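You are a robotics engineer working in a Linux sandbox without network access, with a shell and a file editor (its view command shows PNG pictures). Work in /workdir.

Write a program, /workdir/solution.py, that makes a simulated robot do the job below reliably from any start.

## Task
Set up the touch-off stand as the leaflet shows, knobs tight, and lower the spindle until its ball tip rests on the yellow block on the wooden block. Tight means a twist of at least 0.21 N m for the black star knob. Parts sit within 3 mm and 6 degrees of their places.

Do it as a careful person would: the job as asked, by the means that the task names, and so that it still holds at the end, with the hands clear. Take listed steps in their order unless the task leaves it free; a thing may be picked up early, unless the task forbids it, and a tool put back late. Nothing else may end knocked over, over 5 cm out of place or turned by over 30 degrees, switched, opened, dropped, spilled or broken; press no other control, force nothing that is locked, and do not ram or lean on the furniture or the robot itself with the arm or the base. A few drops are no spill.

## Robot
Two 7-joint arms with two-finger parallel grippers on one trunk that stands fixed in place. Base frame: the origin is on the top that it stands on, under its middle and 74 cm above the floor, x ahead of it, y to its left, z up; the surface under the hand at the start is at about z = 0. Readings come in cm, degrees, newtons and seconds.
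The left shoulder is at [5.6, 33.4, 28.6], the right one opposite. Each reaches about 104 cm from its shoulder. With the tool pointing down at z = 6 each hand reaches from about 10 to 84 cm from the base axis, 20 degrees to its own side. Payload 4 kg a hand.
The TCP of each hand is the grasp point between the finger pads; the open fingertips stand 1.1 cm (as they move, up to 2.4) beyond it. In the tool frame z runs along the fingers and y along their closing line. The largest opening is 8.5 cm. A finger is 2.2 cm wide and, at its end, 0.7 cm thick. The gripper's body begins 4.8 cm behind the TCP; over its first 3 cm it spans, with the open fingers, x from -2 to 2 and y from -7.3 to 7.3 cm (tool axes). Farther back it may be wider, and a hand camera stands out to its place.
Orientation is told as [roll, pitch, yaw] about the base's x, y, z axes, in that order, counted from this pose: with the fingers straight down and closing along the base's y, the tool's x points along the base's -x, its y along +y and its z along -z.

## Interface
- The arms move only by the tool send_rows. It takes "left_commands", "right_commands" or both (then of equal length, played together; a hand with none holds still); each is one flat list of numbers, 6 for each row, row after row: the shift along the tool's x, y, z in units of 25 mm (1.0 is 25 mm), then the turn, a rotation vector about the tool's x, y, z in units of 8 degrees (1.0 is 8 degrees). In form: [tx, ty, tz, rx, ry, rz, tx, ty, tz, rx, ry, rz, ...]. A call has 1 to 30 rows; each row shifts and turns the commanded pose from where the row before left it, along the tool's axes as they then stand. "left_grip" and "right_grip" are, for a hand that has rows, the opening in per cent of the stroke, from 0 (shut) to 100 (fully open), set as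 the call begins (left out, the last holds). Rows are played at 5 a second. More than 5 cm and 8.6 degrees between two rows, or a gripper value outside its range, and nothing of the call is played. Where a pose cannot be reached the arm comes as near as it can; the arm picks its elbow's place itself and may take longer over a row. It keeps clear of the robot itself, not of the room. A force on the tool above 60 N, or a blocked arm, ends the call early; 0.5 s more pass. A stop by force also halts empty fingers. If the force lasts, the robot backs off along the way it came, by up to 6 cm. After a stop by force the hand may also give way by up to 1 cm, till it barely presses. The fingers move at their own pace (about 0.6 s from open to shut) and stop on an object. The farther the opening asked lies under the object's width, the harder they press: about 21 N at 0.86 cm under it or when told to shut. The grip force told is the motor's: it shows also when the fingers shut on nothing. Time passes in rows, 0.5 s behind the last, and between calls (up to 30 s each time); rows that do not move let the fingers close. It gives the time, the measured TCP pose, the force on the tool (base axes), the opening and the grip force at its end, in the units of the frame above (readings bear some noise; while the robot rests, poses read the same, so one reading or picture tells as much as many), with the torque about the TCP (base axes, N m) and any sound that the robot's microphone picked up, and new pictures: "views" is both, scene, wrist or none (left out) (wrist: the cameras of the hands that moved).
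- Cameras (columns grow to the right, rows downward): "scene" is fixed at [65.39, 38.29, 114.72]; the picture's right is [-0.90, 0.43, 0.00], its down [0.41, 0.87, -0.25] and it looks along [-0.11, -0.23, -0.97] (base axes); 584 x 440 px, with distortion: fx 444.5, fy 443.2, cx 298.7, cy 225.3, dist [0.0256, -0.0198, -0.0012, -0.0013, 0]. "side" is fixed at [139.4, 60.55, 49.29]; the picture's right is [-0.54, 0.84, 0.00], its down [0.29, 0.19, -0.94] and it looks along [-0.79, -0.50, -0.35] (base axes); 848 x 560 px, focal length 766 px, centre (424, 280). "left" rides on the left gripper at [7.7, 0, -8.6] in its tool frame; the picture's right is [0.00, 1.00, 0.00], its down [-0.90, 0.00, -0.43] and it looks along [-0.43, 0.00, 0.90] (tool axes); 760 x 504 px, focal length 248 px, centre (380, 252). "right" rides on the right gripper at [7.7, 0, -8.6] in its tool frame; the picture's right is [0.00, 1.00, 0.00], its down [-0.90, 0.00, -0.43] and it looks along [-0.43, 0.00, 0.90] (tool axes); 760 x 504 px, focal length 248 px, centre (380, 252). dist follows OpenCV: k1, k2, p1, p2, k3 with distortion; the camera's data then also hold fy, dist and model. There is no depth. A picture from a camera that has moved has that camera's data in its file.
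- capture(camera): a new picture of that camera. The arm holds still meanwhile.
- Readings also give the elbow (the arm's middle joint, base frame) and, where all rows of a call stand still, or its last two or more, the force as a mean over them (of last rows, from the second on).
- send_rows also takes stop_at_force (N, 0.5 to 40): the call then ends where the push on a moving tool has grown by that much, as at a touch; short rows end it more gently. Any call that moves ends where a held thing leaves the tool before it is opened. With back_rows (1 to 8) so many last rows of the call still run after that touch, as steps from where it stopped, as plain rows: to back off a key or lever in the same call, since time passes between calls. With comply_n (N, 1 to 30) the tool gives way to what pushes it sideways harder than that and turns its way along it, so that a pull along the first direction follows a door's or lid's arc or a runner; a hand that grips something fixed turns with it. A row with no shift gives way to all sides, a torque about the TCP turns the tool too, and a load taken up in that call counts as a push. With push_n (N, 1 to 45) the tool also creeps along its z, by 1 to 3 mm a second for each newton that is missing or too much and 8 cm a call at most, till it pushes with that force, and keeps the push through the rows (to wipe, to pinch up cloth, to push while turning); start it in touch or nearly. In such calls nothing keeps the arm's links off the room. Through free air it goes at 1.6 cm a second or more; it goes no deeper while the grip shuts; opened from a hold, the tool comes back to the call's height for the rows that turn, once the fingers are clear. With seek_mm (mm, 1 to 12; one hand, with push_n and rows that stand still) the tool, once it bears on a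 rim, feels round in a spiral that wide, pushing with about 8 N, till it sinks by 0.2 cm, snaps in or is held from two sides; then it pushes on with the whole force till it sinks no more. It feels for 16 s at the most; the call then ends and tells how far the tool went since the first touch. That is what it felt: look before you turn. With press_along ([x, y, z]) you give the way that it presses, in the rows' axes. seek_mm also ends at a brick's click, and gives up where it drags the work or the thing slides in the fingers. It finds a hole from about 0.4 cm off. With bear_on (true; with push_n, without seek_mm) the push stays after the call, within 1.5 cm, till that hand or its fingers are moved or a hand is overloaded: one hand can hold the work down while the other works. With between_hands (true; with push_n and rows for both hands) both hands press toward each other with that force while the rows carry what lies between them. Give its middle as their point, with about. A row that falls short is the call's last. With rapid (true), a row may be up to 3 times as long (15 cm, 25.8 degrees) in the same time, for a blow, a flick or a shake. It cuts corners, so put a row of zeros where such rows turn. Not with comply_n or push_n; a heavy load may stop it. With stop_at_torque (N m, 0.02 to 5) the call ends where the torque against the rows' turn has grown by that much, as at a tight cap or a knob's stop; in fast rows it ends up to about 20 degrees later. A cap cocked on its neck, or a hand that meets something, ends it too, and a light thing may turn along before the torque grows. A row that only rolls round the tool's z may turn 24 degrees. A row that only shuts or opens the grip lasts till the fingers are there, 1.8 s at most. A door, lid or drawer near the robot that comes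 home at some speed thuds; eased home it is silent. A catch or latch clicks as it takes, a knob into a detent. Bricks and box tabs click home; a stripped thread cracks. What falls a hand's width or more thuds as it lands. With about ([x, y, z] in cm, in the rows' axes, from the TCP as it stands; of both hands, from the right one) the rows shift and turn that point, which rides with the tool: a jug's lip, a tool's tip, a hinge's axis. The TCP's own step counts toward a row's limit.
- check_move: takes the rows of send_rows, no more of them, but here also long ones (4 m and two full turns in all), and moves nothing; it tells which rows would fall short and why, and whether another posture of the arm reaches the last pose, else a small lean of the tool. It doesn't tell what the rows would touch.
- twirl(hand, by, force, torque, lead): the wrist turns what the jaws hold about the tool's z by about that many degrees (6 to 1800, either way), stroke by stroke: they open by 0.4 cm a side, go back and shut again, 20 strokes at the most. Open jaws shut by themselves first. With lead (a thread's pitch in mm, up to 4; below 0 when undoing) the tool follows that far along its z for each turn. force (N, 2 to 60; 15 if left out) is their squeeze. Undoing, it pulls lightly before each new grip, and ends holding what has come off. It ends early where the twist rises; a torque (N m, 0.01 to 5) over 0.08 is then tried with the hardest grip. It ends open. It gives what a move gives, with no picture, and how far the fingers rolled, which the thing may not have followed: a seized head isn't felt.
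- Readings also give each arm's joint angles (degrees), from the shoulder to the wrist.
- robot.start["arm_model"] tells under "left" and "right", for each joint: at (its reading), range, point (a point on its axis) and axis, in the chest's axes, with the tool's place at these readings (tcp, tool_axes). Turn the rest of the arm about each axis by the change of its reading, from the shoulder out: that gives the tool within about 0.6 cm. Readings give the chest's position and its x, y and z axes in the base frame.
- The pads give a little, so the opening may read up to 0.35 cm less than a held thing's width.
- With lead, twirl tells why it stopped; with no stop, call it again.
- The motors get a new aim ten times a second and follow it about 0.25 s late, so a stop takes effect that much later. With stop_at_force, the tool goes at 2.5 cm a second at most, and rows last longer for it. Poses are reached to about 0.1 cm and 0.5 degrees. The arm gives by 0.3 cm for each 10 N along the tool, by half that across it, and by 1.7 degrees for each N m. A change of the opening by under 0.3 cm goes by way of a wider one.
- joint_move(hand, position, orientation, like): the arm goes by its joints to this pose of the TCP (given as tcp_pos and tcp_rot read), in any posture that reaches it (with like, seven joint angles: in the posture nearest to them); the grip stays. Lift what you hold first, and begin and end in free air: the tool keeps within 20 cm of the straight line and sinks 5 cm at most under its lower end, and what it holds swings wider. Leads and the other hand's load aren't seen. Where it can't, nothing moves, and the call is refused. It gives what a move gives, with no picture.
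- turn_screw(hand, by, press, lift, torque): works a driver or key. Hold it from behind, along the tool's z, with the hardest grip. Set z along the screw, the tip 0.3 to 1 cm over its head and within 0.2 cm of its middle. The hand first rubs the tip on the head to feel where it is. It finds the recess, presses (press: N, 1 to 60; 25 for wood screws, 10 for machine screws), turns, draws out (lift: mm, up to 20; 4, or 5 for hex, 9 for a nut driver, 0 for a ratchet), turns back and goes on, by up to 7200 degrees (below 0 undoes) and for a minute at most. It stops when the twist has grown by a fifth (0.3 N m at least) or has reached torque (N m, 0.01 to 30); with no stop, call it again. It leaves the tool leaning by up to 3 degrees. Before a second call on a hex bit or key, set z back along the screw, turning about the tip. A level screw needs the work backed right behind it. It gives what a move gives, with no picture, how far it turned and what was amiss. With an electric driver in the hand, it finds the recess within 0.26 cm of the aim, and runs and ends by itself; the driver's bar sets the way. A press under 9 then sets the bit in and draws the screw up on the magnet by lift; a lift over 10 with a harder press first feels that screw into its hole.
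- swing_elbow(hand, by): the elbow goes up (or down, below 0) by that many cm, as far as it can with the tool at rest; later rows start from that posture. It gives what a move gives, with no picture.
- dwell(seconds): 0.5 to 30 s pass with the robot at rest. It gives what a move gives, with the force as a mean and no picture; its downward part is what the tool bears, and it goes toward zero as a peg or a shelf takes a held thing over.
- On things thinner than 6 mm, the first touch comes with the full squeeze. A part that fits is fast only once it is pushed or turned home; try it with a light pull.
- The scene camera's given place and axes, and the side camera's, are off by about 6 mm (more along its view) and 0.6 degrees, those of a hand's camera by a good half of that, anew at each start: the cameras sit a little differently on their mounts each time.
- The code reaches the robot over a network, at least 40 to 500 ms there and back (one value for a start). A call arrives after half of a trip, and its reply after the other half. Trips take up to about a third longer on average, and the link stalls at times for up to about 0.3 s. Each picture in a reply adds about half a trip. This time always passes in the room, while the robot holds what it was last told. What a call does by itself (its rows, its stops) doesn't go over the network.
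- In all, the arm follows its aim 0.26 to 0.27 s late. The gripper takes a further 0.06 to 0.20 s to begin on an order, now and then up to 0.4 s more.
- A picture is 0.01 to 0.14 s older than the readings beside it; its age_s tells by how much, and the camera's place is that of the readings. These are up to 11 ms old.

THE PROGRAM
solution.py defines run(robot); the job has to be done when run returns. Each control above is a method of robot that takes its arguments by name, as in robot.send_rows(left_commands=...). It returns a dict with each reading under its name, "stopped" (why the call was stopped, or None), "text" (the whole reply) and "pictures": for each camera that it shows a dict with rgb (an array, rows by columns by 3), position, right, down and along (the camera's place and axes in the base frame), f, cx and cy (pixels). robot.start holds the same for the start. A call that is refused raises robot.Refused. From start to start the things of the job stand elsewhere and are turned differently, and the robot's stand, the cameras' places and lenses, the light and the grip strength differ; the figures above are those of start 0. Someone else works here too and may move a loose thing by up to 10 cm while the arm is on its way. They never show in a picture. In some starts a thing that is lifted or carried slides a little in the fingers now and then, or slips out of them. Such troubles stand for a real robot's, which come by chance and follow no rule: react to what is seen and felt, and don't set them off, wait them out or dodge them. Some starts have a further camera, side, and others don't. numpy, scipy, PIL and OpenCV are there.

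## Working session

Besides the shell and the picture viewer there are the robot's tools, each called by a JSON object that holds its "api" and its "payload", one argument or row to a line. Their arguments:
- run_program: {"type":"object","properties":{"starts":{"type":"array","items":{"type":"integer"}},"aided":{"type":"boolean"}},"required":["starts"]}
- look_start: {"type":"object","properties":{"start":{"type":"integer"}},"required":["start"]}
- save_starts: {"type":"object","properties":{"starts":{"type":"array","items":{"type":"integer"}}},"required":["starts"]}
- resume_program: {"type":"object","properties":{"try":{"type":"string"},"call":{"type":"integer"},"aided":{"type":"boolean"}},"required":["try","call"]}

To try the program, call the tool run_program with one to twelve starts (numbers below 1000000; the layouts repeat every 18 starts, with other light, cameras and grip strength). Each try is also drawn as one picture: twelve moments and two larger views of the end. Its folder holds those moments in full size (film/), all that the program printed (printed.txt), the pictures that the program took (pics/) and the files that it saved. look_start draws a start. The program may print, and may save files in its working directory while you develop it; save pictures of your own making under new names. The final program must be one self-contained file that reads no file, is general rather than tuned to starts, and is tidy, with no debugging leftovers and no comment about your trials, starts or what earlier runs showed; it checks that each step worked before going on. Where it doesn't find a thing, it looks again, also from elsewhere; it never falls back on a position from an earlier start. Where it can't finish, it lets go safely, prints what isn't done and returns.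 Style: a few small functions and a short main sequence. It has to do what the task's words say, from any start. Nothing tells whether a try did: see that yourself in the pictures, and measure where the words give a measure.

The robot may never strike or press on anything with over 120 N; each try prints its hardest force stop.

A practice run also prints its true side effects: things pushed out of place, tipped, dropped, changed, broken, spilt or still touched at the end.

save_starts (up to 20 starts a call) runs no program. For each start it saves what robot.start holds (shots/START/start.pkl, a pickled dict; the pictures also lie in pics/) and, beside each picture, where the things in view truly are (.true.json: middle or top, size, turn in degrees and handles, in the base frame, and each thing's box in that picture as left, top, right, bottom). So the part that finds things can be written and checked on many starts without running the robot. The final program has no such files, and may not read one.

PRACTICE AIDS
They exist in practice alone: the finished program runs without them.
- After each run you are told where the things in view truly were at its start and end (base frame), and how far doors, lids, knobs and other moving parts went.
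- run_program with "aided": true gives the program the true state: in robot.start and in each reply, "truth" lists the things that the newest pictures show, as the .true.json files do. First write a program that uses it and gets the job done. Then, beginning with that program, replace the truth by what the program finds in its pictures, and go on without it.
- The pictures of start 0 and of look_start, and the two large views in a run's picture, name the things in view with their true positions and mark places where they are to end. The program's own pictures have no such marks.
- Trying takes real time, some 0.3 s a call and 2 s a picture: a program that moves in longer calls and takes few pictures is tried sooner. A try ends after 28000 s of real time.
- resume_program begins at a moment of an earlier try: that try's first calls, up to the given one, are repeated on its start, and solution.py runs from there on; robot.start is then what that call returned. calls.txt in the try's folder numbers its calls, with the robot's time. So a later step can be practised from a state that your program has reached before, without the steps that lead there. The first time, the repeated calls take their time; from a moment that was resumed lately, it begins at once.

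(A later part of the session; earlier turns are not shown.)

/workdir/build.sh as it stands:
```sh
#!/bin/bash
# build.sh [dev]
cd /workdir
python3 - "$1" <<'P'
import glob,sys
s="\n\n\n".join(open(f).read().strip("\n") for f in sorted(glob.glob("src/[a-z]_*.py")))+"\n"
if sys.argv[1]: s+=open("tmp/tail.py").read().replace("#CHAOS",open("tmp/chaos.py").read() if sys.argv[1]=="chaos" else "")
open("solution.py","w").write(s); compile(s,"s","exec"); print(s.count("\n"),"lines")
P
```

```bash
cd /workdir && cat src/g_move.py src/f_plan.py
```

```text
# ---------------------------------------------------------------- moving about and looking


def swing_arm(room, arm, goal):
    """Take an arm to a posture, by another way if the robot refuses one. After a bump it looks for the leaflet anew."""
    barred = []
    while len(barred) < 3 and len(way := route(room, arm, goal, barred)):
        try:
            for posture in way:
                if arm.swing_to(posture):
                    if "force" in arm.reply["stopped"]:
                        arm.shunned.append(goal)
                        find_leaflet(room, [room.view(camera) for camera in room.cameras])
                    raise Trouble(f"the {arm.side} arm was stopped on its way")
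            return
        except Refusal:
            barred.append((arm.joints, posture))
    arm.shunned.append(goal)
    raise Trouble(f"the {arm.side} arm finds no way")


def park(room, arm):
    if norm((arm.pose - arm.chain(arm.parked())[2])[:3, 3]) > 5:
        swing_arm(room, arm, arm.parked())


def travel(room, arm, goal):
    park(room, room.other(arm))
    swing_arm(room, arm, goal)


@contextmanager
def dip(arm, opening):
    """However the work under the hand ends, the hand comes straight back up, open unless a part comes up with it."""
    def rise():
        return not arm.slide(shift(z=height - arm.pose[2, 3]) @ arm.pose, stop_at_force=15)

    height = arm.pose[2, 3]
    try:
        yield
    finally:
        if not (arm.part and rise()):
            arm.part = None
            arm.fingers(opening)
            rise()


def descend(arm, goal, stages, force):
    """Go down to a pose by stages (height over it, cm a row). Returns whether the hand met something."""
    return any(arm.slide(shift(z=height) @ goal, pace, stop_at_force=force) for height, pace in stages)


def look(room, arms, point, height, yaws=range(0, 360, 30)):
    """A view of a point from about that far above it, by whichever of the arms gets there best."""
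    x, y, yaw = grid((0, -7, 7), (0, -7, 7), yaws).T
    targets = Targets(None, shift(*point) @ shift(x, y) @ turn("z", yaw), np.hypot(x, y) / 7 + RANDOM.random(len(x)), rise=0)
    angle, farther = grid(range(120, 241, 15), (0, 10)).T
    tools = turn("y", angle) @ shift(z=-height - farther)
    costs = room.hidden((targets.poses[:, None] @ tools @ arms[0].mount)[..., :3, 3], point) + farther / 2
    plans = [(*cheapest(room, arm, targets, tools, costs, hand_balls(STROKE, STROKE)), arm) for arm in arms]
    cost, _, _, joints, arm = min(plans, key=itemgetter(0))
    if cost == np.inf:
        raise Trouble("a place is out of sight")
    travel(room, arm, joints)
    arm.fingers(STROKE)
    return room.view(arm.side)


def inspect(room, part):
    """Look at a part closely; it counts as lost if that cannot be done."""
    try:
        view = look(room, room.arms, part.middle(), 14)
    except Trouble:
        part.dismiss()
        raise
    study(room, part, view)


def fit_mount(stand, views):
    """The stand's pose and a change of the camera's mount that suit the views; the first and last face each other."""
    first, last = (Pattern(STAND, view, view.clear).settle(stand, FLAT * 2)[1] for view in (views[0], views[-1]))
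    stand = halfway(first, last)
    given, change = views[0].pose, inv(views[0].pose) @ stand @ inv(first) @ views[0].pose
    for reach in (0.8, 0.4):
        for view in views:
            view.pose = view.pose @ change
        stand, change, share = fit(STAND, stand, views, FLAT * 2, mount_slack=[0.3] * 3 + [0.5] * 3, reach=reach)
    if share < 0.65:
        raise Trouble("the pictures do not show the stand clearly")
    return stand, inv(given) @ views[0].pose @ change


def calibrate(room, arm):
    """Measure the stand and the mount of a hand's camera together, from three looks. Returns these views."""
    x, y, _ = room.stand.pose[:3, 3] - arm.shoulder
    yaws = np.degrees(np.arctan2(y, x)) + 180 - np.copysign(90, arm.joints[6]) * np.array([1, 0, -1])
    points = apply(room.stand.pose, grid((-9, 0, 9), [0], [0]))
    views = [look(room, [arm], point, 22, (yaw - 10, yaw, yaw + 10)) for point, yaw in zip(points, yaws)]
    stand, change = fit_mount(room.stand.pose, views)
    room.stand.pose = halfway(stand, room.stand.pose) if room.other(arm).calibrated else stand
    arm.mount, arm.calibrated = arm.mount @ change, True
    return views


def find_stand(room, pictures):
    """Find stand, leaflet and table in new pictures, or in the given ones. Returns the views."""
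    views = [room.view(camera, pictures.get(camera)) for camera in room.cameras]
    room.stand.pose = None
    find(room, [room.stand], views)
    if room.stand.pose is not None:
        patterns = [Pattern(STAND, view, view.clear) for view in views]
        room.stand.pose = max(room.stand.pose @ room.stand.alike(),
                              key=lambda pose: sum(pattern.settle(pose, FLAT * 2)[0] for pattern in patterns))
        measure_table(room, views)
        find_leaflet(room, views)
    if room.leaflet.pose is None:
        for arm in room.arms:
            arm.slide(shift(z=7) @ arm.pose, stop_at_force=8)
        raise Trouble("the stand and its leaflet are not in sight")
    return views


def search(room, part):
    """Look for a part from more and more places, first around where it was lost."""
    spots = grid(*[np.linspace(low + 12, high - 12, int((high - low) / 28) + 1) for low, high in room.table.T[:2]], [0])
    first = room.stand.middle() if part.last is None else part.last
    views = [room.view(camera) for camera in room.cameras]
    find(room, room.parts, views, SURE)
    for spot in [first, *sorted(spots, key=lambda spot: norm(spot - first))]:
        if part.pose is None:
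            with suppress(Trouble):
                views.append(look(room, room.arms, spot * [1, 1, 0], 24))
                find(room, room.parts, views[::-1] if spot is first else views[-1:])
    if part.pose is None:
        for other in room.loose():
            other.lose()
        find(room, room.parts, views, FAINT)
        part.searches += 1
        raise Trouble(f"the {part.name} is hard to find")
# ---------------------------------------------------------------- planning

HOVER = 8  # how far over its work the hand stops to look
PADS = ((0, 1.2, 0), (0, 0.85, 0.15), (0, 0.5, 0.5), (-0.6, 0.5, 1.5), (0.6, 0.5, 1.5))  # contact across, up a pad; cost


@dataclass
class Targets:
    """Poses that a part may be set down in, each with a cost."""
    part: Thing
    poses: np.ndarray
    costs: np.ndarray
    lean: float = 70
    rise: float = HOVER


def slant(up, lean):
    """The cost of a tool's attitude, from the upward parts of its axes."""
    angle = tilt(-up[..., 2])
    return np.where(angle <= lean, (angle / 35) ** 2 + (up[..., 1] / 0.25) ** 2, np.inf)


def crowding(gaps):
    """The cost of the gaps that balls leave on their way (steps, cases, balls)."""
    gaps = gaps.min(0)
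    return np.where(gaps.min(1) > 0, 0.05 * np.exp(-gaps.clip(0) / 0.7).sum(1), np.inf)


def assess(room, arm, poses, balls, solids, rise):
    """For tool poses that are approached from straight above: their costs, and the postures at the height of rise."""
    column = shift(z=np.linspace(0, rise, int(rise / 2) + 1))[:, None] @ poses
    joints = arm.postures(column[[0, -1]])
    costs = np.where(np.isnan(joints).any((0, 3)), np.inf, abs(SWIVELS) / 40)
    live = np.isfinite(costs).any(1)
    costs[live] += crowding(room.clearance(carried(column[:, live], balls), solids))[:, None]
    live = np.isfinite(costs)
    low, high = joints[:, live]
    slack = np.c_[LIMITS - abs(low), low[:, 3] - 14, abs(low[:, 5])]
    gaps, behind = room.clearance(arm.links(joints[:, live]), solids), (12 - arm.chain(high)[1][:, 0, 3]).clip(0)
    costs[live] += (10 * crowding(gaps) + np.exp(-slack / 8).sum(1) + abs(high - arm.joints).max(1) / 200 + behind / 3
                    + (high[:, 4] / 80) ** 2 + 9 * sum(abs(high - bad)[:, :6].max(1) < 20 for bad in arm.shunned))
    return costs.min(1), joints[1, np.arange(len(poses)), costs.argmin(1)]


def cheapest(room, arm, targets, grips, costs, balls):
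    """Try pairs of a target and a grip, the likeliest first. Returns cost, target's and grip's index and posture."""
    guess = targets.costs[:, None] + costs + slant(np.einsum("ti,gij->tgj", targets.poses[:, 2], grips)[..., :3], targets.lean)
    order, stride = np.argsort(guess, None)[:np.isfinite(guess).sum()], 1.0
    solids = room.obstacles(arm, targets.part)
    while len(order):
        t, g = np.unravel_index(order[:int(400 * stride):int(stride)], guess.shape)
        extra, joints = assess(room, arm, targets.poses[t] @ grips[g], balls, solids, targets.rise)
        best = (guess[t, g] + extra).argmin()
        if np.isfinite(extra[best]):
            return guess[t[best], g[best]] + extra[best], t[best], g[best], joints[best]
        order, stride = order[int(400 * stride):], stride * 1.4
    return np.inf, None, None, None


def seat(room, arm, part, spare=0):
    poses = room.stand.pose @ shift(z=part.fall) @ part.seat @ part.alike()
    return Targets(part, poses, np.zeros(len(poses)), part.lean + spare, max(HOVER, POST_TOP + 6.5 - part.seat[2, 3]))


def grips_at(part, frame, width):
    """Tool poses in the part's frame from which the pads can shut on one of its holds, and their costs."""
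    flip, angle, pad = grid((0, 180), np.arange(0, 360, 7.5), range(len(PADS))).T
    across, depth, costs = np.array(PADS)[pad.astype(int)].T
    grips = frame @ turn("z", flip) @ turn("y", angle) @ shift(across, 0, depth - fingertip(width))
    pads = grid(np.linspace(-1.1, 1.1, 9), np.multiply(BOTH, width / 2 + 0.3), fingertip(width) - np.arange(0, 3.7, 0.25))
    shuts = part.shape.distance(apply(grips, pads)).min(1) > 0.12
    return grips[shuts], costs[shuts]


def can_seat(room, arm, part):
    frame, width, _ = part.holds[0]
    balls = hand_balls(width, width + 1)
    return cheapest(room, arm, seat(room, arm, part), *grips_at(part, frame, width), balls)[0] < np.inf


def spot_costs(room, arm, part, spots):
    """How ill spots on the table suit a part: it needs room there, and to be in easy reach of an arm that can seat it."""
    seater = arm if can_seat(room, arm, part) else room.other(arm)
    now, later = (abs(norm((spots - each.shoulder)[:, :2], axis=1) - 52) for each in (arm, seater))
    beside, above = (room.space(spots + [0, 0, z], part) for z in (2, 16))
    edge = np.minimum(spots - room.table[0], room.table[1] - spots)[:, :2].min(1)
    return ((later / 14) ** 2 + (now - 20).clip(0) / 4 + (10 + part.shape.radius - beside).clip(0) / 3
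            + (22 - above).clip(0) / 4 + ((22 - edge).clip(0) / 5) ** 2
            + 9 * sum(norm(spots - at, axis=1) < 6 for at in part.missed))


def free_places(room, arm, part):
    """Ways to lay a part on one of a few clear spots, as handily turned as may be."""
    spots = grid(*[np.arange(low + 9, high - 9, 3) for low, high in room.table.T[:2]], [0])
    spots = spots[room.space(spots + [0, 0, 1], part) > part.shape.radius + 3]
    costs, chosen = spot_costs(room, arm, part, spots) + norm(spots - part.middle(), axis=1) / 40, []
    for index in np.argsort(costs)[:150]:
        if len(chosen) < 6 and all(norm(spots[index] - spots[k]) > 9 for k in chosen):
            chosen.append(index)
    at, yaw, rest, alike = grid(chosen, range(0, 360, 30), range(len(part.rests)), range(part.symmetry)).astype(int).T
    poses = shift(*spots[at].T) @ turn("z", yaw) @ part.rests[rest] @ part.alike()[alike]
    return Targets(part, poses, costs[at] + 12 * rest)


def choose_grip(room, part, aim, spare):
    """The best way to take a part so that it can go to one of the targets of aim: arm, grip and posture, or None."""
    best, aims = (np.inf, None), [(arm, aim(room, arm, part)) for arm in room.arms]
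    for (frame, width, base), (arm, targets) in itertools.product(part.holds, aims):
        if base >= best[0]:
            break
        grip, (grips, costs) = Grip(None, width, min(STROKE, width + spare)), grips_at(part, frame, width)
        poses = part.pose @ part.alike()[:, None] @ grips
        picks, joints = slant(poses[..., 2, :3], 70), np.zeros(poses.shape[:2] + (7,))
        usable = tilt(-targets.poses[:, 2] @ grips[:, :, 2].T).min(0, initial=180) <= targets.lean
        picks[(picks > 8) | ~usable] = np.inf
        live = np.isfinite(picks)
        extra, joints[live] = assess(room, arm, poses[live], grip.balls(), room.obstacles(arm), HOVER)
        shut = carried(poses[None, live], hand_balls(width, width))
        picks[live] += extra + crowding(room.clearance(shut, room.obstacles(arm, part))) / 4
        costs = costs + picks.min(0) + base + 9 * (not arm.calibrated)
        cost, _, g, _ = cheapest(room, arm, targets, grips, costs, grip.balls(0, part))
        if cost < best[0]:
            best = cost, (arm, replace(grip, pose=grips[g]), joints[picks[:, g].argmin(), g])
    return best[1]


def passable(arm, gap_of, start, end):
    """Whether the arm can swing straight from one posture to another."""
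    joints = np.linspace(start, end, int(abs(end - start).max() / 1.5) + 3)
    path, gaps = arm.chain(joints)[2][:, :3, 3], gap_of(joints)
    run = np.r_[0, np.cumsum(norm(np.diff(path[:, :2], axis=0), axis=1))] / 4
    along = unit(path[-1] - path[0])
    aside = path - path[0] - ((path - path[0]) @ along).clip(0, norm(path[-1] - path[0]))[:, None] * along
    return ((gaps > np.minimum(np.minimum(gaps[0] + run, gaps[-1] + run[-1] - run), 2) - 0.3).all()
            and norm(aside, axis=1).max() < 18 and path[:, 2].min() > min(path[0, 2], path[-1, 2]) - 4)


def route(room, arm, goal, barred):
    """Postures that lead the arm and its load to the goal, well clear of all things and by no barred swing."""
    balls, other = hand_balls(arm.opening, arm.opening), room.other(arm)
    if arm.part:
        balls = np.vstack([balls, carried(inv(arm.grip.pose), arm.part.shape.balls())])
    solids = room.solids(arm.part) + arm.solids(arm.joints)[:1] + other.solids(other.joints)

    def gap_of(joints):
        every = np.concatenate([carried(arm.chain(joints)[2], balls), arm.links(joints) - [0, 0, 0, 0, 1]], 1)
        return np.minimum(room.clearance(every, solids).min(1), every[:, :len(balls), 2].min(1) - 5)

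    ends = np.array([arm.joints, goal])
    tools, steps = arm.chain(ends)[2], shift(z=np.array([5, 10, 16, 24]))[:, None]
    withdrawn = arm.postures(np.array([steps @ tools, tools @ inv(steps)])).reshape(-1, 7)
    between = ends[0] + RANDOM.random((300, 1)) * (ends[1] - ends[0]) - RANDOM.random((300, 1)) * [0, 35, 0, 0, 0, 0, 0]
    nodes = np.vstack([withdrawn, *ends + RANDOM.normal(0, 9, (30, 2, 7)),
                       between + RANDOM.normal(0, 22, (300, 7)) * RANDOM.random((300, 1))])
    nodes = nodes[(abs(nodes) < LIMITS).all(1) & (nodes[:, 3] > 14)]
    nodes = np.vstack([ends, nodes[gap_of(nodes) > 2][:180]])
    change = abs(nodes[:, None] - nodes)
    times, cleared = change.max(2) + change.sum(2) / 10 + 30, set()
    for start, end in barred:
        times[np.ix_(abs(nodes - start).max(1) < 5, abs(nodes - end).max(1) < 5)] = np.inf
    for _ in range(500):
        came_from, way = dijkstra(times, indices=0, return_predecessors=True)[1], [1]
        while way[0] > 0:
            way.insert(0, came_from[way[0]])
        if way[0] < 0:
            break
        for hop in set(itertools.pairwise(way)) - cleared:
            if not passable(arm, gap_of, *nodes[list(hop)]):
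                times[hop] = np.inf
                break
            cleared.add(hop)
        else:
            return nodes[way[1:]]
    return []
```

```bash
cd /workdir && export OMP_NUM_THREADS=1 OPENBLAS_NUM_THREADS=1 && ./build.sh dev && cat tmp/tail.py && sed -n 1,200p tmp/mock.py
```

```text
1568 lines


# ================= development tail
import pickle as _pickle, time as _time, traceback as _tb
np.set_printoptions(precision=2, suppress=True, linewidth=200)
_print = print
def print(*a, **k):
    with open("dev.txt", "a") as f: _print(*a, file=f)
    if not str(a[0]).startswith(" "): _print(*a)
_LOG = []; _CAP = [800, 2600]
class _Rec:
    def __init__(s, robot):
        s.r, s.start, s.Refused, s.clock, s.t0, s.truth = robot, robot.start, robot.Refused, 0, _time.time(), robot.start.get("truth")
        _LOG.append(("start", {}, s.strip(robot.start)))
    def strip(s, r):
        return {**r, "pictures": {c: {k: v for k, v in p.items() if k != "rgb"} for c, p in r.get("pictures", {}).items()}}
    def __getattr__(s, name):
        def f(**k):
            if len(_LOG) > _CAP[0] or s.clock > _CAP[1]: raise RuntimeError('development cap')
            try: r = getattr(s.r, name)(**k)
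            except s.Refused as e:
                _LOG.append((name, k, str(e))); print("      REFUSED", len(_LOG) - 1, name, e); raise
            _LOG.append((name, k, s.strip(r))); s.clock = r.get("clock", s.clock); s.truth = r.get("truth") or s.truth
            h = k.get("hand") or ("left" if "left_commands" in k else "right")
            odd = [l for l in r.get("text", "").split("\n") if "sound" in l or "heard" in l]
            if name == "twirl": print("      twirl", len(_LOG) - 1, r.get("fingers rolled"), r.get("strokes"), r["stopped"], r[h + "_tcp_pos"], r[h + "_joint angles"], odd)
            elif r.get("stopped") or odd: print("      stop", len(_LOG) - 1, name, r.get("stopped", "")and r["stopped"][:70], r.get(h + "_tcp_pos"), r.get(h + "_contact_force"), r.get(h + "_moment"), odd)
            if name == "joint_move" and not r["stopped"]:
                d = abs(np.array(r[h + "_joint angles"]) - k["like"]).max()
                if d > 8: print("      posture differs", len(_LOG) - 1, np.round(k["like"]), r[h + "_joint angles"])
            return r
        return f
_R = [None]
def _say(*a): print(f"  [{len(_LOG) - 1} t{_R[0].clock:.0f}/{_time.time() - _R[0].t0:.0f}]", *a, flush=True)
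def _true(part):
    key = {"wooden block": "wood", "yellow block": "yellow"}.get(part.name, part.name.split()[-1])
    ts = [t for t in _R[0].truth or [] if key in t["name"]]
    if not ts or part.pose is None: return ""
    t = min(ts, key=lambda t: norm(part.middle() - t["centre"]))
    return f"err {part.middle() - t['centre']} true tilt {t['tilt']}"
def _wrap(name, after):
    f = globals()[name]
    def g(*a, **k):
        pre = a[1].grip.pose if name == "gauge" else None
        r = f(*a, **k); after(r, *a, **({"pre": pre} if name == "gauge" else {})); return r
    globals()[name] = g
_M = []
_wrap("refine", lambda r, *a: _M.append(r))
def _top(n): return " ".join(f"{m:.2f}" for m, _ in _M[-n:])
_wrap("calibrate", lambda r, room, arm: _say("calibrated", arm.side, step_of(room.stand.pose).round(3).tolist(), step_of(arm.mount)))
_wrap("take_stock", lambda r, room: _say("stock", room.table.tolist(), [(p.name[:4], None if p.pose is None else p.middle().round(1).tolist()) for p in room.parts + [room.leaflet]]) or [_say("   ", p.name, _true(p)) for p in room.parts])
_wrap("recognise", lambda r, room, part, view, thorough: thorough and _say("recognise", part.name, f"merit {r[0]:.2f} shown {r[2]:.2f} moved", part.middle(r[1]) - part.middle(), f"tilt {tilt(r[1][2, 2]):.0f}"))
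_wrap("study", lambda r, room, part, view: _say("study", part.name, part.middle(), _true(part)))
_wrap("measure_leaflet", lambda r, room, guess, views: room.leaflet.pose is not None and _say("leaflet", apply(room.leaflet.pose, np.array([[0, 0, 0.]]))[0] + 2.18 * unit(room.leaflet.pose[:3, 1] * [1, 1, 0]), np.degrees(np.arctan2(*room.leaflet.pose[1::-1, 0])).round(1), [(t["centre"], t["yaw"]) for t in _R[0].start.get("truth") or [] if "leaflet" in t["name"]]))
_wrap("pick", lambda r, room, arm, part, grip, q: _say("picked", part.name, arm.side, f"tilt {tilt(-arm.pose[2, 2]):.0f} width {arm.opening} off", step_of(inv(grip.pose) @ arm.grip.pose)))
_wrap("gauge", lambda r, room, arm, pre: _say("gauge", _top(5), "slid", apply(inv(arm.grip.pose), arm.part.shape.middle[None])[0] - apply(inv(pre), arm.part.shape.middle[None])[0], f"ry {step_of(inv(arm.grip.pose) @ pre)[4]:.1f}", _true(arm.part)))
_wrap("lower", lambda r, arm, goal, entry: _say("lowered", f"{r} off", step_of(inv(goal) @ arm.part.pose), f"tool tilt {tilt(-arm.pose[2, 2]):.0f}"))
_wrap("shows_seated", lambda r, room, part, view: _say("seated?", part.name, r, _top(1), step_of(inv(room.stand.pose @ part.seat) @ _M[-1][1]), _true(part)))
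for _n in ("drag", "shove", "make_reachable"): _wrap(_n, lambda r, *a, _n=_n: _say(_n, "done"))
_wrap("lay_down", lambda r, room, arm: _say("laid down"))
_wrap("search", lambda r, room, part: _say("found", part.name, part.middle(), f"tilt {tilt(part.pose[2, 2]):.0f}", _true(part)))
_wrap("install", lambda r, room, part: _say("== installed", part.name, r, f"cpu {_time.process_time():.0f}"))
#CHAOS
_run = run
def run(robot):
    _R[0] = _Rec(robot); _say("begin", _time.strftime("%H:%M:%S"), list(robot.start["pictures"]))
    try: _run(_R[0])
    except Exception: _tb.print_exc(); print(_tb.format_exc())
    finally: _say("end", _time.strftime("%H:%M:%S")); _pickle.dump(_LOG, open("log.pkl", "wb"))
exec(open('/workdir/tmp/dev.py').read())
import copy
VERBOSE='-v' in sys.argv
class Mock:
    class Refused(Exception): pass
    def __init__(s,i):
        s.start=start(i); s.world=true_room(Still(i),i); s.clock=0; s.hops=0; s.pics=0; s.turns=0; s.gap=9
        s.q={a.side:a.joints for a in s.world.arms}; s.T={a.side:a.pose for a in s.world.arms}; s.w={'left':8.5,'right':8.5}; s.held={}
        s.A={a.side:a for a in s.world.arms}
    def reply(s,stopped=None,**k):
        r=dict(stopped=stopped,**k)
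        for h,a in s.A.items():
            r[h+'_tcp_pos']=s.T[h][:3,3]; r[h+'_joint angles']=s.q[h]*a.signs; r[h+'_grip_width']=s.w[h]
            with warnings.catch_warnings(action='ignore'): r[h+'_tcp_rot']=Rotation.from_matrix((s.T[h]@DOWN)[:3,:3]).as_euler('xyz',degrees=True)
        return r
    def place(s,h,T):
        s.T[h]=T
        if h in s.held: p,rel=s.held[h]; p.pose=T@rel
    def joint_move(s,hand,position,orientation,like):
        q=np.array(like)*s.A[hand].signs; dt=abs(q-s.q[hand]).max()/20+.9; s.clock+=dt; s.hops+=1
        s.q[hand]=q; s.place(hand,s.A[hand].chain(q)[2])
        if VERBOSE: print('      hop',hand,q.round().astype(int),s.T[hand][:3,3].round(),'%.0fs'%dt)
        return s.reply()
    def twirl(s,hand,by,**k):
        s.held.pop(hand,None); s.w[hand]=4.4; s.turns+=1; s.clock+=88; assert by>0
        return s.reply(None if s.turns%2 else 'the torque asked for',**{'fingers rolled':by})
    def send_rows(s,stop_at_force=None,**k):
        h='left' if 'left_commands' in k else 'right'; rows=np.reshape(k[h+'_commands'],(-1,6))*[2.5,2.5,2.5,8,8,8]
        assert len(rows)<=30 and norm(rows[:,:3],axis=1).max()<5 and norm(rows[:,3:],axis=1).max()<8.6
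        s.clock+=.7+max(len(rows)*.2,norm(rows[:,:3],axis=1).sum()/2.5*bool(stop_at_force))
        if h+'_grip' in k:
            s.w_before=s.w[h]; s.w[h]=k[h+"_grip"]*.085
            if s.w[h]>0:
                p=s.held.pop(h,[None])[0]
                if p and apply(p.pose,p.shape.points)[:,2].min()>3 and norm((p.pose-s.world.stand.pose@p.seat)[:3,3])>1: p.pose=shift(z=-apply(p.pose,p.shape.points)[:,2].min())@p.pose
            elif s.w_before>0:
                best=0
                for p in s.world.parts:
                    if norm(p.middle()-s.T[h][:3,3])>12: continue
                    rel=inv(p.pose)@s.T[h]
                    for w in np.arange(s.w_before,max(1,best),-.05):
                        hit=[p.shape.distance(apply(rel,grid(np.linspace(-1.05,1.05,9),[k*w/2],fingertip(w)-np.arange(0.03,3.7,.2)))).min()<0 for k in BOTH]
                        if any(hit):
                            s.w[h]=best=w; s.held[h]=p,inv(rel)
                            if VERBOSE: print('      contact',p.name,w)
                            break
        if not rows.any(): return s.reply()
        for row in rows:
            T=s.T[h]@motion(row); qs=s.A[h].postures(T); ok=~np.isnan(qs).any(1)
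            if not ok.any(): print('      SHORT',h,T[:3,3],s.q[h]); return s.reply()
            s.q[h]=qs[ok][abs(qs[ok]-s.q[h]).max(1).argmin()]; down=T[2,3]<s.T[h][2,3]; s.place(h,T)
            if h in s.held and down:
                p=s.held[h][0]; S=s.world.stand.pose@p.seat; low=apply(p.pose,p.shape.points)[:,2].min()
                floor=S[2,3]+p.fall if norm((p.pose-S)[:2,3])<.3 and p.pose[2,2]>.99 else 0
                if low<floor: s.place(h,shift(z=floor-low)@T); return s.reply('force')
            b=s.world.parts[2]
            if s.w[h]==0:
                tip=(T@shift(z=fingertip(0)))[:3,3]; d=tip[:2]-b.middle()[:2]
                if tip[2]<1.7 and 1<norm(d)<2.2: b.pose=shift(*(d-unit(d)))@b.pose
                elif not down and abs(row[:3]@T[2,:3])<.05 and h not in s.held:
                    for p in s.world.loose():
                        if p is b and norm(d)<2.2: continue
                        way=unit(T[:3,:3]@row[:3])*[1,1,0]
                        for _ in range(30):
                            if p.shape.distance(apply(inv(p.pose),tip[None]+[0,0,.3]))[0]>.7: break
                            p.pose=shift(*.1*way)@p.pose
                        if (abs(apply(inv(s.world.stand.pose)@p.pose,p.shape.points))[:,:2]>[13.5,6]).any(1).all(): p.pose=shift(z=-apply(p.pose,p.shape.points)[:,2].min())@p.pose
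        return s.reply()
def view(room,camera,picture=None,depth=0): room.robot.pics+=picture is None
Room.view=view
def study(room,part,view):
    t=room.robot.world.parts[room.parts.index(part)]; near=norm(t.middle()-part.middle())<3; part.pose=t.pose.copy()
    for p in room.loose(): p.pose=room.robot.world.parts[room.parts.index(p)].pose.copy()
    if not near: raise Trouble('moved')
def find(room,things,views,least=0):
    for p,t in zip(room.parts,room.robot.world.parts):
        if p.pose is None: p.pose=t.pose.copy()
def gauge(room,arm): room.robot.pics+=1
def shows_seated(room,part,view):
    t=room.robot.world.parts[room.parts.index(part)]; return norm((t.pose-room.stand.pose@part.seat)[:3,3])<1
def find_stand(room,pictures):
    w=room.robot.world; room.stand.pose,room.leaflet.pose,room.table,room.wall=w.stand.pose,w.leaflet.pose,w.table,w.wall; return [None]*3
def measure_leaflet(*a): pass
def calibrate(room,arm):
    x, y, _ = room.stand.pose[:3, 3] - arm.shoulder
    yaws = np.degrees(np.arctan2(y, x)) + 180 - np.copysign(90, arm.joints[6]) * np.array([1, 0, -1])
    points = apply(room.stand.pose, grid((-9, 0, 9), [0], [0]))
    views = [look(room, [arm], point, 22, (yaw - 10, yaw, yaw + 10)) for point, yaw in zip(points, yaws)]
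    arm.calibrated=True; return views
def traced(name):
    f=globals()[name]
    def g(room,*a):
        if name=='pick': T=a[0].chain(a[3])[2]; print(f"    pick {a[1].name} {a[0].side} tilt {tilt(-T[2,2]):.0f} t={room.robot.clock:.0f}")
        elif name=='insert': print(f"    insert tilt {tilt(-a[0].pose[2,2]):.0f}",a[0].joints.round().astype(int))
        else: print('   ',name)
        r=f(room,*a)
        if name in ('drag','shove'): print('     ->',room.robot.world.parts[room.parts.index(a[0])].middle())
        return r
    globals()[name]=g
for n in ('lay_down','drag','shove','make_reachable','search')+('pick','insert')*(VERBOSE or '-p' in sys.argv): traced(n)
_ch=cheapest; _cg=choose_grip; _C=[]
def cheapest(*a): r=_ch(*a); _C.append(r[0]); return r
def choose_grip(room,part,aim,spare):
    _C.clear(); t0=time.process_time(); r=_cg(room,part,aim,spare)
    if '-c' in sys.argv: print('       grip',part.name,aim.__name__,spare,np.array(_C),'%.0fs'%(time.process_time()-t0))
    return r
if __name__=='__main__':
  for i in [int(a) for a in sys.argv[1:] if a[0]!='-']:
    m=Mock(i); t0=time.process_time(); print('start',i); run(m); print(f'  clock {m.clock:.0f} hops {m.hops} pics {m.pics} cpu {time.process_time()-t0:.0f}',flush=True)
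```

```bash
cd /workdir && export OMP_NUM_THREADS=1 OPENBLAS_NUM_THREADS=1 && rm -rf tmp/lf && cp -r src tmp/bak/src_024 && timeout 300 python3 tmp/mock.py 3
```

```text
start 3
    lay_down
The stand is set up and the spindle rests on the block.
  clock 716 hops 35 pics 27 cpu 11
```

{"api": "run_program", "payload": {
  "starts": [184,185,186,187,188,189,190,191,192,193,194,195]
}}

```text
start 184: the program ran to its end; ended at 864 s after 230 calls; force stops 0; side effects: none; picture: runs/024_start184/film.png
truly, at the start (base frame, cm): small wooden block middle [31.0, -11.7, 2.1], turned 106.0 degrees; yellow setting block middle [24.7, 5.5, 1.2], turned 166.0 degrees; blue bridge middle [38.0, -28.0, 0.8], turned 11.0 degrees; brass guide bushing middle [93.8, 4.6, 1.6], turned 70.0 degrees; bench spindle middle [73.3, -31.6, 1.8], turned 44.0 degrees; black star knob middle [96.3, -2.9, 1.2], turned -145.0 degrees; black star knob middle [65.7, -20.3, 1.2], turned -151.0 degrees; touch-off leaflet middle [55.4, 19.1, 13.3], turned 17.0 degrees
truly, at the end (base frame, cm): small wooden block middle [59.9, -9.6, 3.5], turned -180.0 degrees; yellow setting block middle [60.0, -9.5, 6.2], turned -179.0 degrees; blue bridge middle [60.0, -9.5, 12.6], turned 0.0 degrees; brass guide bushing middle [60.0, -9.6, 12.8], turned 55.0 degrees; bench spindle middle [59.9, -9.6, 13.8], turned 139.0 degrees; black star knob middle [68.8, -9.5, 14.6], turned -84.0 degrees; black star knob middle [51.2, -9.5, 14.6], turned -159.0 degrees
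the bushing needs another grip
the left arm fell short
the bushing did not come home
the bushing did not come home
The stand is set up and the spindle rests on the block.

start 185: the program ran to its end; ended at 825 s after 227 calls; force stops 0; side effects: none; picture: runs/024_start185/film.png
truly, at the start (base frame, cm): small wooden block middle [34.3, -23.3, 2.1], turned -157.0 degrees; yellow setting block middle [24.6, -33.3, 1.2], turned -11.0 degrees; blue bridge middle [18.9, -7.2, 0.8], turned 2.0 degrees; brass guide bushing middle [64.2, 1.7, 1.6], turned -126.0 degrees; bench spindle middle [52.4, -22.1, 1.8], turned 60.0 degrees; black star knob middle [74.2, 0.2, 1.2], turned -159.0 degrees; black star knob middle [94.2, -7.2, 1.2], turned -51.0 degrees; touch-off leaflet middle [44.4, 21.2, 13.3], turned 4.0 degrees
truly, at the end (base frame, cm): small wooden block middle [50.1, -9.5, 3.5], turned 180.0 degrees; yellow setting block middle [50.1, -9.6, 6.2], turned 0.0 degrees; blue bridge middle [50.0, -9.5, 12.6], turned 0.0 degrees; brass guide bushing middle [50.0, -9.5, 12.8], turned -84.0 degrees; bench spindle middle [50.0, -9.5, 13.8], turned 57.0 degrees; black star knob middle [41.2, -9.5, 14.6], turned 74.0 degrees; black star knob middle [58.8, -9.5, 14.6], turned 24.0 degrees
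the first knob left the fingers
the first knob left the fingers
The stand is set up and the spindle rests on the block.

start 186: the program ran to its end; ended at 760 s after 172 calls; force stops 0; side effects: none; picture: runs/024_start186/film.png
truly, at the start (base frame, cm): small wooden block middle [52.4, -22.2, 2.1], turned 168.0 degrees; yellow setting block middle [38.4, -21.4, 1.2], turned -90.0 degrees; blue bridge middle [22.9, -23.6, 0.8], turned -106.0 degrees; brass guide bushing middle [40.7, -5.8, 1.6], turned -32.0 degrees; bench spindle middle [76.7, -1.6, 1.8], turned -147.0 degrees; black star knob middle [72.9, -22.1, 1.2], turned 172.0 degrees; black star knob middle [63.5, -22.0, 1.2], turned -31.0 degrees; touch-off leaflet middle [53.0, 17.4, 13.3], turned -1.0 degrees
truly, at the end (base frame, cm): small wooden block middle [60.1, -9.5, 3.5], turned 180.0 degrees; yellow setting block middle [60.1, -9.6, 6.2], turned 0.0 degrees; blue bridge middle [60.0, -9.5, 12.6], turned 0.0 degrees; brass guide bushing middle [60.0, -9.5, 12.8], turned -73.0 degrees; bench spindle middle [60.0, -9.5, 13.8], turned -177.0 degrees; black star knob middle [51.2, -9.5, 14.6], turned -133.0 degrees; black star knob middle [68.8, -9.5, 14.6], turned -55.0 degrees
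The stand is set up and the spindle rests on the block.

start 187: the program ran to its end; ended at 832 s after 220 calls; force stops 0; side effects: none; picture: runs/024_start187/film.png
truly, at the start (base frame, cm): small wooden block middle [67.4, 18.6, 2.1], turned -100.0 degrees; yellow setting block middle [70.0, 32.8, 1.2], turned 139.0 degrees; blue bridge middle [90.6, 4.0, 0.8], turned 130.0 degrees; brass guide bushing middle [19.2, -0.9, 1.6], turned 118.0 degrees; bench spindle middle [54.6, 20.1, 1.8], turned 146.0 degrees; black star knob middle [16.0, 13.4, 1.2], turned 85.0 degrees; black star knob middle [39.4, -0.5, 1.2], turned -14.0 degrees; touch-off leaflet middle [56.3, -14.2, 13.3], turned 179.0 degrees
truly, at the end (base frame, cm): small wooden block middle [50.0, 9.4, 3.5], turned 180.0 degrees; yellow setting block middle [50.0, 9.4, 6.2], turned -179.0 degrees; blue bridge middle [50.0, 9.5, 12.6], turned 180.0 degrees; brass guide bushing middle [50.0, 9.6, 12.8], turned 54.0 degrees; bench spindle middle [49.9, 9.5, 13.8], turned 146.0 degrees; black star knob middle [41.2, 9.5, 14.6], turned 90.0 degrees; black star knob middle [58.8, 9.5, 14.6], turned 43.0 degrees
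the bridge needs another grip
the bushing did not come home
the bushing did not come home
The stand is set up and the spindle rests on the block.

start 188: the program ran to its end; ended at 1054 s after 289 calls; force stops 0; side effects: none; picture: runs/024_start188/film.png
truly, at the start (base frame, cm): small wooden block middle [68.1, -22.8, 2.1], turned 4.0 degrees; yellow setting block middle [22.2, -18.6, 1.2], turned -1.0 degrees; blue bridge middle [37.8, -15.3, 0.8], turned 123.0 degrees; brass guide bushing middle [92.3, -6.5, 1.6], turned 163.0 degrees; bench spindle middle [62.1, 6.0, 1.8], turned 65.0 degrees; black star knob middle [83.7, -4.2, 1.2], turned 34.0 degrees; black star knob middle [67.0, 7.2, 1.5], turned -152.0 degrees; touch-off leaflet middle [64.2, 19.1, 13.3], turned -9.0 degrees
truly, at the end (base frame, cm): small wooden block middle [60.0, -9.5, 3.5], turned 0.0 degrees; yellow setting block middle [60.1, -9.5, 6.2], turned 0.0 degrees; blue bridge middle [60.0, -9.5, 12.6], turned -180.0 degrees; brass guide bushing middle [60.0, -9.5, 12.8], turned 135.0 degrees; bench spindle middle [60.0, -9.5, 13.8], turned 92.0 degrees; black star knob middle [51.2, -9.5, 14.6], turned -37.0 degrees; black star knob middle [68.8, -9.5, 14.6], turned -26.0 degrees
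the fingers missed the wooden block
something lies under the first knob
something lies under the first knob
the second knob left the fingers
the bushing needs another grip
the spindle left the fingers
The stand is set up and the spindle rests on the block.

start 189: the program ran to its end; ended at 759 s after 186 calls; force stops 0; side effects: none; picture: runs/024_start189/film.png
truly, at the start (base frame, cm): small wooden block middle [35.5, 52.1, 2.1], turned -149.0 degrees; yellow setting block middle [16.2, 43.1, 1.2], turned -134.0 degrees; blue bridge middle [27.4, 28.1, 0.8], turned -164.0 degrees; brass guide bushing middle [9.7, -4.2, 1.6], turned -166.0 degrees; bench spindle middle [38.2, 1.6, 1.8], turned -141.0 degrees; black star knob middle [28.6, -15.8, 1.2], turned -147.0 degrees; black star knob middle [34.3, -22.9, 1.2], turned -142.0 degrees; touch-off leaflet middle [55.7, 7.8, 13.3], turned -82.0 degrees
truly, at the end (base frame, cm): small wooden block middle [25.5, 5.0, 3.5], turned 90.0 degrees; yellow setting block middle [25.6, 4.9, 6.2], turned -90.0 degrees; blue bridge middle [25.5, 5.0, 12.6], turned -90.0 degrees; brass guide bushing middle [25.5, 5.0, 12.8], turned -179.0 degrees; bench spindle middle [25.5, 5.1, 13.8], turned -120.0 degrees; black star knob middle [25.5, 13.8, 14.6], turned -86.0 degrees; black star knob middle [25.5, -3.8, 14.6], turned -103.0 degrees
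the fingers missed the yellow block
The stand is set up and the spindle rests on the block.

start 190: the program ran to its end; ended at 1184 s after 380 calls; force stops 0; side effects: to spindle on the floor; picture: runs/024_start190/film.png
truly, at the start (base frame, cm): small wooden block middle [66.4, 24.3, 2.1], turned 29.0 degrees; yellow setting block middle [80.6, 23.6, 1.2], turned -111.0 degrees; blue bridge middle [91.8, 6.7, 0.8], turned 68.0 degrees; brass guide bushing middle [18.1, 11.7, 1.6], turned -120.0 degrees; bench spindle middle [38.2, 22.5, 1.8], turned -149.0 degrees; black star knob middle [26.6, 1.9, 1.2], turned -68.0 degrees; black star knob middle [9.8, 7.8, 1.2], turned 106.0 degrees; touch-off leaflet middle [43.9, -20.6, 13.3], turned 169.0 degrees
truly, at the end (base frame, cm): small wooden block middle [50.0, 9.5, 3.5], turned 0.0 degrees; yellow setting block middle [50.0, 9.4, 6.2], turned -180.0 degrees; blue bridge middle [50.0, 9.5, 12.6], turned 0.0 degrees; brass guide bushing middle [50.0, 9.5, 12.8], turned 26.0 degrees; bench spindle middle [72.8, 65.6, -72.2], turned -5.0 degrees; black star knob middle [58.8, 9.5, 14.6], turned 25.0 degrees; black star knob middle [41.2, 9.5, 14.6], turned 34.0 degrees
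the yellow block left the fingers
the bushing left the fingers
the spindle left the fingers
the spindle is hard to find
the spindle is hard to find
Not in place: spindle

start 191: the program ran to its end; ended at 817 s after 168 calls; force stops 0; side effects: none; picture: runs/024_start191/film.png
truly, at the start (base frame, cm): small wooden block middle [22.5, 6.3, 2.1], turned 159.0 degrees; yellow setting block middle [6.7, 9.6, 1.2], turned 32.0 degrees; blue bridge middle [44.1, 14.3, 0.8], turned 0.0 degrees; brass guide bushing middle [17.5, -49.2, 1.6], turned -18.0 degrees; bench spindle middle [14.5, -14.7, 1.8], turned -135.0 degrees; black star knob middle [34.5, -40.4, 1.2], turned 173.0 degrees; black star knob middle [37.9, -19.0, 1.2], turned -31.0 degrees; touch-off leaflet middle [54.8, -18.3, 13.3], turned -94.0 degrees
truly, at the end (base frame, cm): small wooden block middle [25.5, -15.1, 3.5], turned 90.0 degrees; yellow setting block middle [25.6, -15.0, 6.2], turned 91.0 degrees; blue bridge middle [25.5, -15.0, 12.6], turned -90.0 degrees; brass guide bushing middle [25.6, -15.0, 12.8], turned 105.0 degrees; bench spindle middle [25.6, -15.1, 13.8], turned -69.0 degrees; black star knob middle [25.5, -23.8, 14.6], turned -173.0 degrees; black star knob middle [25.5, -6.2, 14.6], turned 37.0 degrees
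The stand is set up and the spindle rests on the block.

start 192: the program ran to its end; ended at 855 s after 212 calls; force stops 0; side effects: none; picture: runs/024_start192/film.png
truly, at the start (base frame, cm): small wooden block middle [72.5, 25.1, 2.1], turned 117.0 degrees; yellow setting block middle [74.6, 11.8, 1.2], turned -25.0 degrees; blue bridge middle [88.4, -0.1, 0.8], turned -67.0 degrees; brass guide bushing middle [17.6, -1.7, 1.6], turned -17.0 degrees; bench spindle middle [13.3, 15.6, 1.8], turned -113.0 degrees; black star knob middle [31.4, -6.3, 1.2], turned 36.0 degrees; black star knob middle [25.6, 5.4, 1.2], turned -99.0 degrees; touch-off leaflet middle [55.5, -20.2, 13.3], turned 179.0 degrees
truly, at the end (base frame, cm): small wooden block middle [50.0, 9.5, 3.5], turned 0.0 degrees; yellow setting block middle [50.0, 9.4, 6.2], turned 0.0 degrees; blue bridge middle [50.0, 9.5, 12.6], turned 0.0 degrees; brass guide bushing middle [50.0, 9.5, 12.8], turned 45.0 degrees; bench spindle middle [50.0, 9.5, 13.8], turned -143.0 degrees; black star knob middle [58.8, 9.5, 14.6], turned 112.0 degrees; black star knob middle [41.2, 9.5, 14.6], turned -73.0 degrees
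the bridge left the fingers
the spindle left the fingers
The stand is set up and the spindle rests on the block.

start 193: the program ran to its end; ended at 778 s after 179 calls; force stops 0; side effects: none; picture: runs/024_start193/film.png
truly, at the start (base frame, cm): small wooden block middle [22.6, 33.1, 2.1], turned -35.0 degrees; yellow setting block middle [24.5, 44.1, 1.2], turned 141.0 degrees; blue bridge middle [39.5, 44.2, 0.8], turned 72.0 degrees; brass guide bushing middle [11.9, 1.1, 1.6], turned 145.0 degrees; bench spindle middle [8.4, 15.6, 1.8], turned 93.0 degrees; black star knob middle [36.7, -19.2, 1.2], turned 104.0 degrees; black star knob middle [15.0, -8.2, 1.2], turned -32.0 degrees; touch-off leaflet middle [48.8, 9.5, 13.3], turned -87.0 degrees
truly, at the end (base frame, cm): small wooden block middle [25.5, 9.9, 3.5], turned -90.0 degrees; yellow setting block middle [25.5, 9.9, 6.2], turned 91.0 degrees; blue bridge middle [25.5, 9.9, 12.6], turned -90.0 degrees; brass guide bushing middle [25.5, 9.9, 12.8], turned 99.0 degrees; bench spindle middle [25.5, 9.8, 13.8], turned 176.0 degrees; black star knob middle [25.5, 1.2, 14.6], turned 115.0 degrees; black star knob middle [25.5, 18.8, 14.6], turned 23.0 degrees
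The stand is set up and the spindle rests on the block.

start 194: the program ran to its end; ended at 824 s after 191 calls; force stops 0; side effects: none; picture: runs/024_start194/film.png
truly, at the start (base frame, cm): small wooden block middle [6.8, 13.0, 2.1], turned 163.0 degrees; yellow setting block middle [19.6, 16.5, 1.2], turned 14.0 degrees; blue bridge middle [36.2, 28.8, 0.8], turned -24.0 degrees; brass guide bushing middle [34.7, -40.8, 1.6], turned -125.0 degrees; bench spindle middle [37.3, -22.4, 1.8], turned 138.0 degrees; black star knob middle [13.8, -1.4, 1.2], turned 141.0 degrees; black star knob middle [25.3, -41.7, 1.2], turned 144.0 degrees; touch-off leaflet middle [52.5, -2.4, 13.3], turned -96.0 degrees
truly, at the end (base frame, cm): small wooden block middle [25.4, -5.0, 3.5], turned 90.0 degrees; yellow setting block middle [25.4, -4.9, 6.2], turned -90.0 degrees; blue bridge middle [25.5, -5.0, 12.6], turned -90.0 degrees; brass guide bushing middle [25.6, -5.0, 12.8], turned -39.0 degrees; bench spindle middle [25.6, -5.1, 13.8], turned 108.0 degrees; black star knob middle [25.5, 3.8, 14.6], turned 143.0 degrees; black star knob middle [25.5, -13.8, 14.6], turned -40.0 degrees
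The stand is set up and the spindle rests on the block.

start 195: the program ran to its end; ended at 756 s after 185 calls; force stops 0; side effects: none; picture: runs/024_start195/film.png
truly, at the start (base frame, cm): small wooden block middle [20.7, 54.0, 2.1], turned 7.0 degrees; yellow setting block middle [14.6, 21.4, 1.2], turned -162.0 degrees; blue bridge middle [29.6, 34.0, 0.8], turned 112.0 degrees; brass guide bushing middle [36.1, 6.2, 1.6], turned 81.0 degrees; bench spindle middle [19.9, -29.9, 1.8], turned 128.0 degrees; black star knob middle [14.3, -14.6, 1.2], turned 150.0 degrees; black star knob middle [29.5, -32.7, 1.2], turned -173.0 degrees; touch-off leaflet middle [51.9, 3.7, 13.3], turned -93.0 degrees
truly, at the end (base frame, cm): small wooden block middle [25.5, 5.0, 3.5], turned -90.0 degrees; yellow setting block middle [25.5, 5.1, 6.2], turned -90.0 degrees; blue bridge middle [25.5, 5.0, 12.6], turned 90.0 degrees; brass guide bushing middle [25.5, 5.0, 12.8], turned 30.0 degrees; bench spindle middle [25.5, 5.0, 13.8], turned -176.0 degrees; black star knob middle [25.5, 13.8, 14.6], turned 162.0 degrees; black star knob middle [25.5, -3.8, 14.6], turned -106.0 degrees
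the bushing left the fingers
The stand is set up and the spindle rests on the block.
```

```bash
cd /workdir && grep -n -A60 "installed bushing" runs/024_start190/dev.txt | cut -c1-260 | head -80; for s in 184 185 186 187 188 189 190 191 192 193 194 195; do grep -h "leaflet" runs/024_start$s/dev.txt | grep -v stock | cut -c1-140; done
```

```text
87:  [207 t810/903] == installed bushing True cpu 54
88-  [210 t820/914] recognise spindle merit 0.75 shown 0.96 moved [0.02 0.04 0.  ] tilt 90
89-  [210 t820/914] study spindle [38.23 22.53  1.82] 
90-  [217 t835/930] picked spindle right tilt 15 width 3.55 off [-0.    0.    0.05  0.   -0.   -0.  ]
91-      stop 219 joint_move stopped (right hand): the held thing left the tool; the commanded pose [48.97, 10.38, 27.43] [0.0, 0.4, 0.0] [-0.03, -0.02, 0.02] ['heard: thud, thud, thud, thud']
92-the spindle left the fingers
93-the spindle is hard to find
94-the spindle is hard to find
95-  [379 t1178/1306] == installed spindle False cpu 74
96-Not in place: spindle
97-  [380 t1184/1311] end 19:07:45
  [0 t0/14] leaflet [54.96 19.67 13.47] 17.4 []
  [20 t46/74] leaflet [55.38 19.06 13.47] 17.6 []
  [0 t0/7] leaflet [44.83 20.91 13.47] 3.7 []
  [21 t45/71] leaflet [45.02 21.24 13.47] 4.2 []
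  [0 t0/6] leaflet [52.78 17.17 13.47] -1.5 []
  [21 t50/96] leaflet [53.2  17.3  13.47] -1.4 []
  [0 t0/6] leaflet [ 55.9  -14.64  13.47] 179.9 []
  [20 t46/94] leaflet [ 56.27 -14.16  13.47] 179.6 []
  [0 t0/15] leaflet [64.05 18.39 13.47] -9.2 []
  [20 t48/77] leaflet [64.32 18.98 13.47] -9.5 []
  [0 t0/16] leaflet [55.55  7.9  13.47] -82.1 []
  [21 t45/80] leaflet [55.56  7.8  13.47] -82.4 []
  [0 t0/15] leaflet [ 43.56 -20.84  13.47] 168.9 []
  [20 t42/71] leaflet [ 44.03 -20.5   13.47] 168.8 []
  [0 t0/6] leaflet [ 55.15 -18.34  13.47] -93.6 []
  [22 t53/103] leaflet [ 54.78 -18.18  13.47] -93.9 []
  [0 t0/6] leaflet [ 55.33 -20.11  13.47] 179.3 []
  [20 t49/79] leaflet [ 55.51 -20.06  13.47] 179.2 []
  [0 t0/4] leaflet [49.16  9.19 13.47] -86.4 []
  [21 t40/64] leaflet [48.78  9.5  13.47] -86.5 []
  [0 t0/7] leaflet [52.68 -2.31 13.47] -96.4 []
  [20 t49/76] leaflet [52.5  -2.75 13.47] -97.1 []
  [0 t0/5] leaflet [52.02  3.21 13.47] -92.7 []
  [20 t45/91] leaflet [51.91  3.71 13.47] -92.7 []
```

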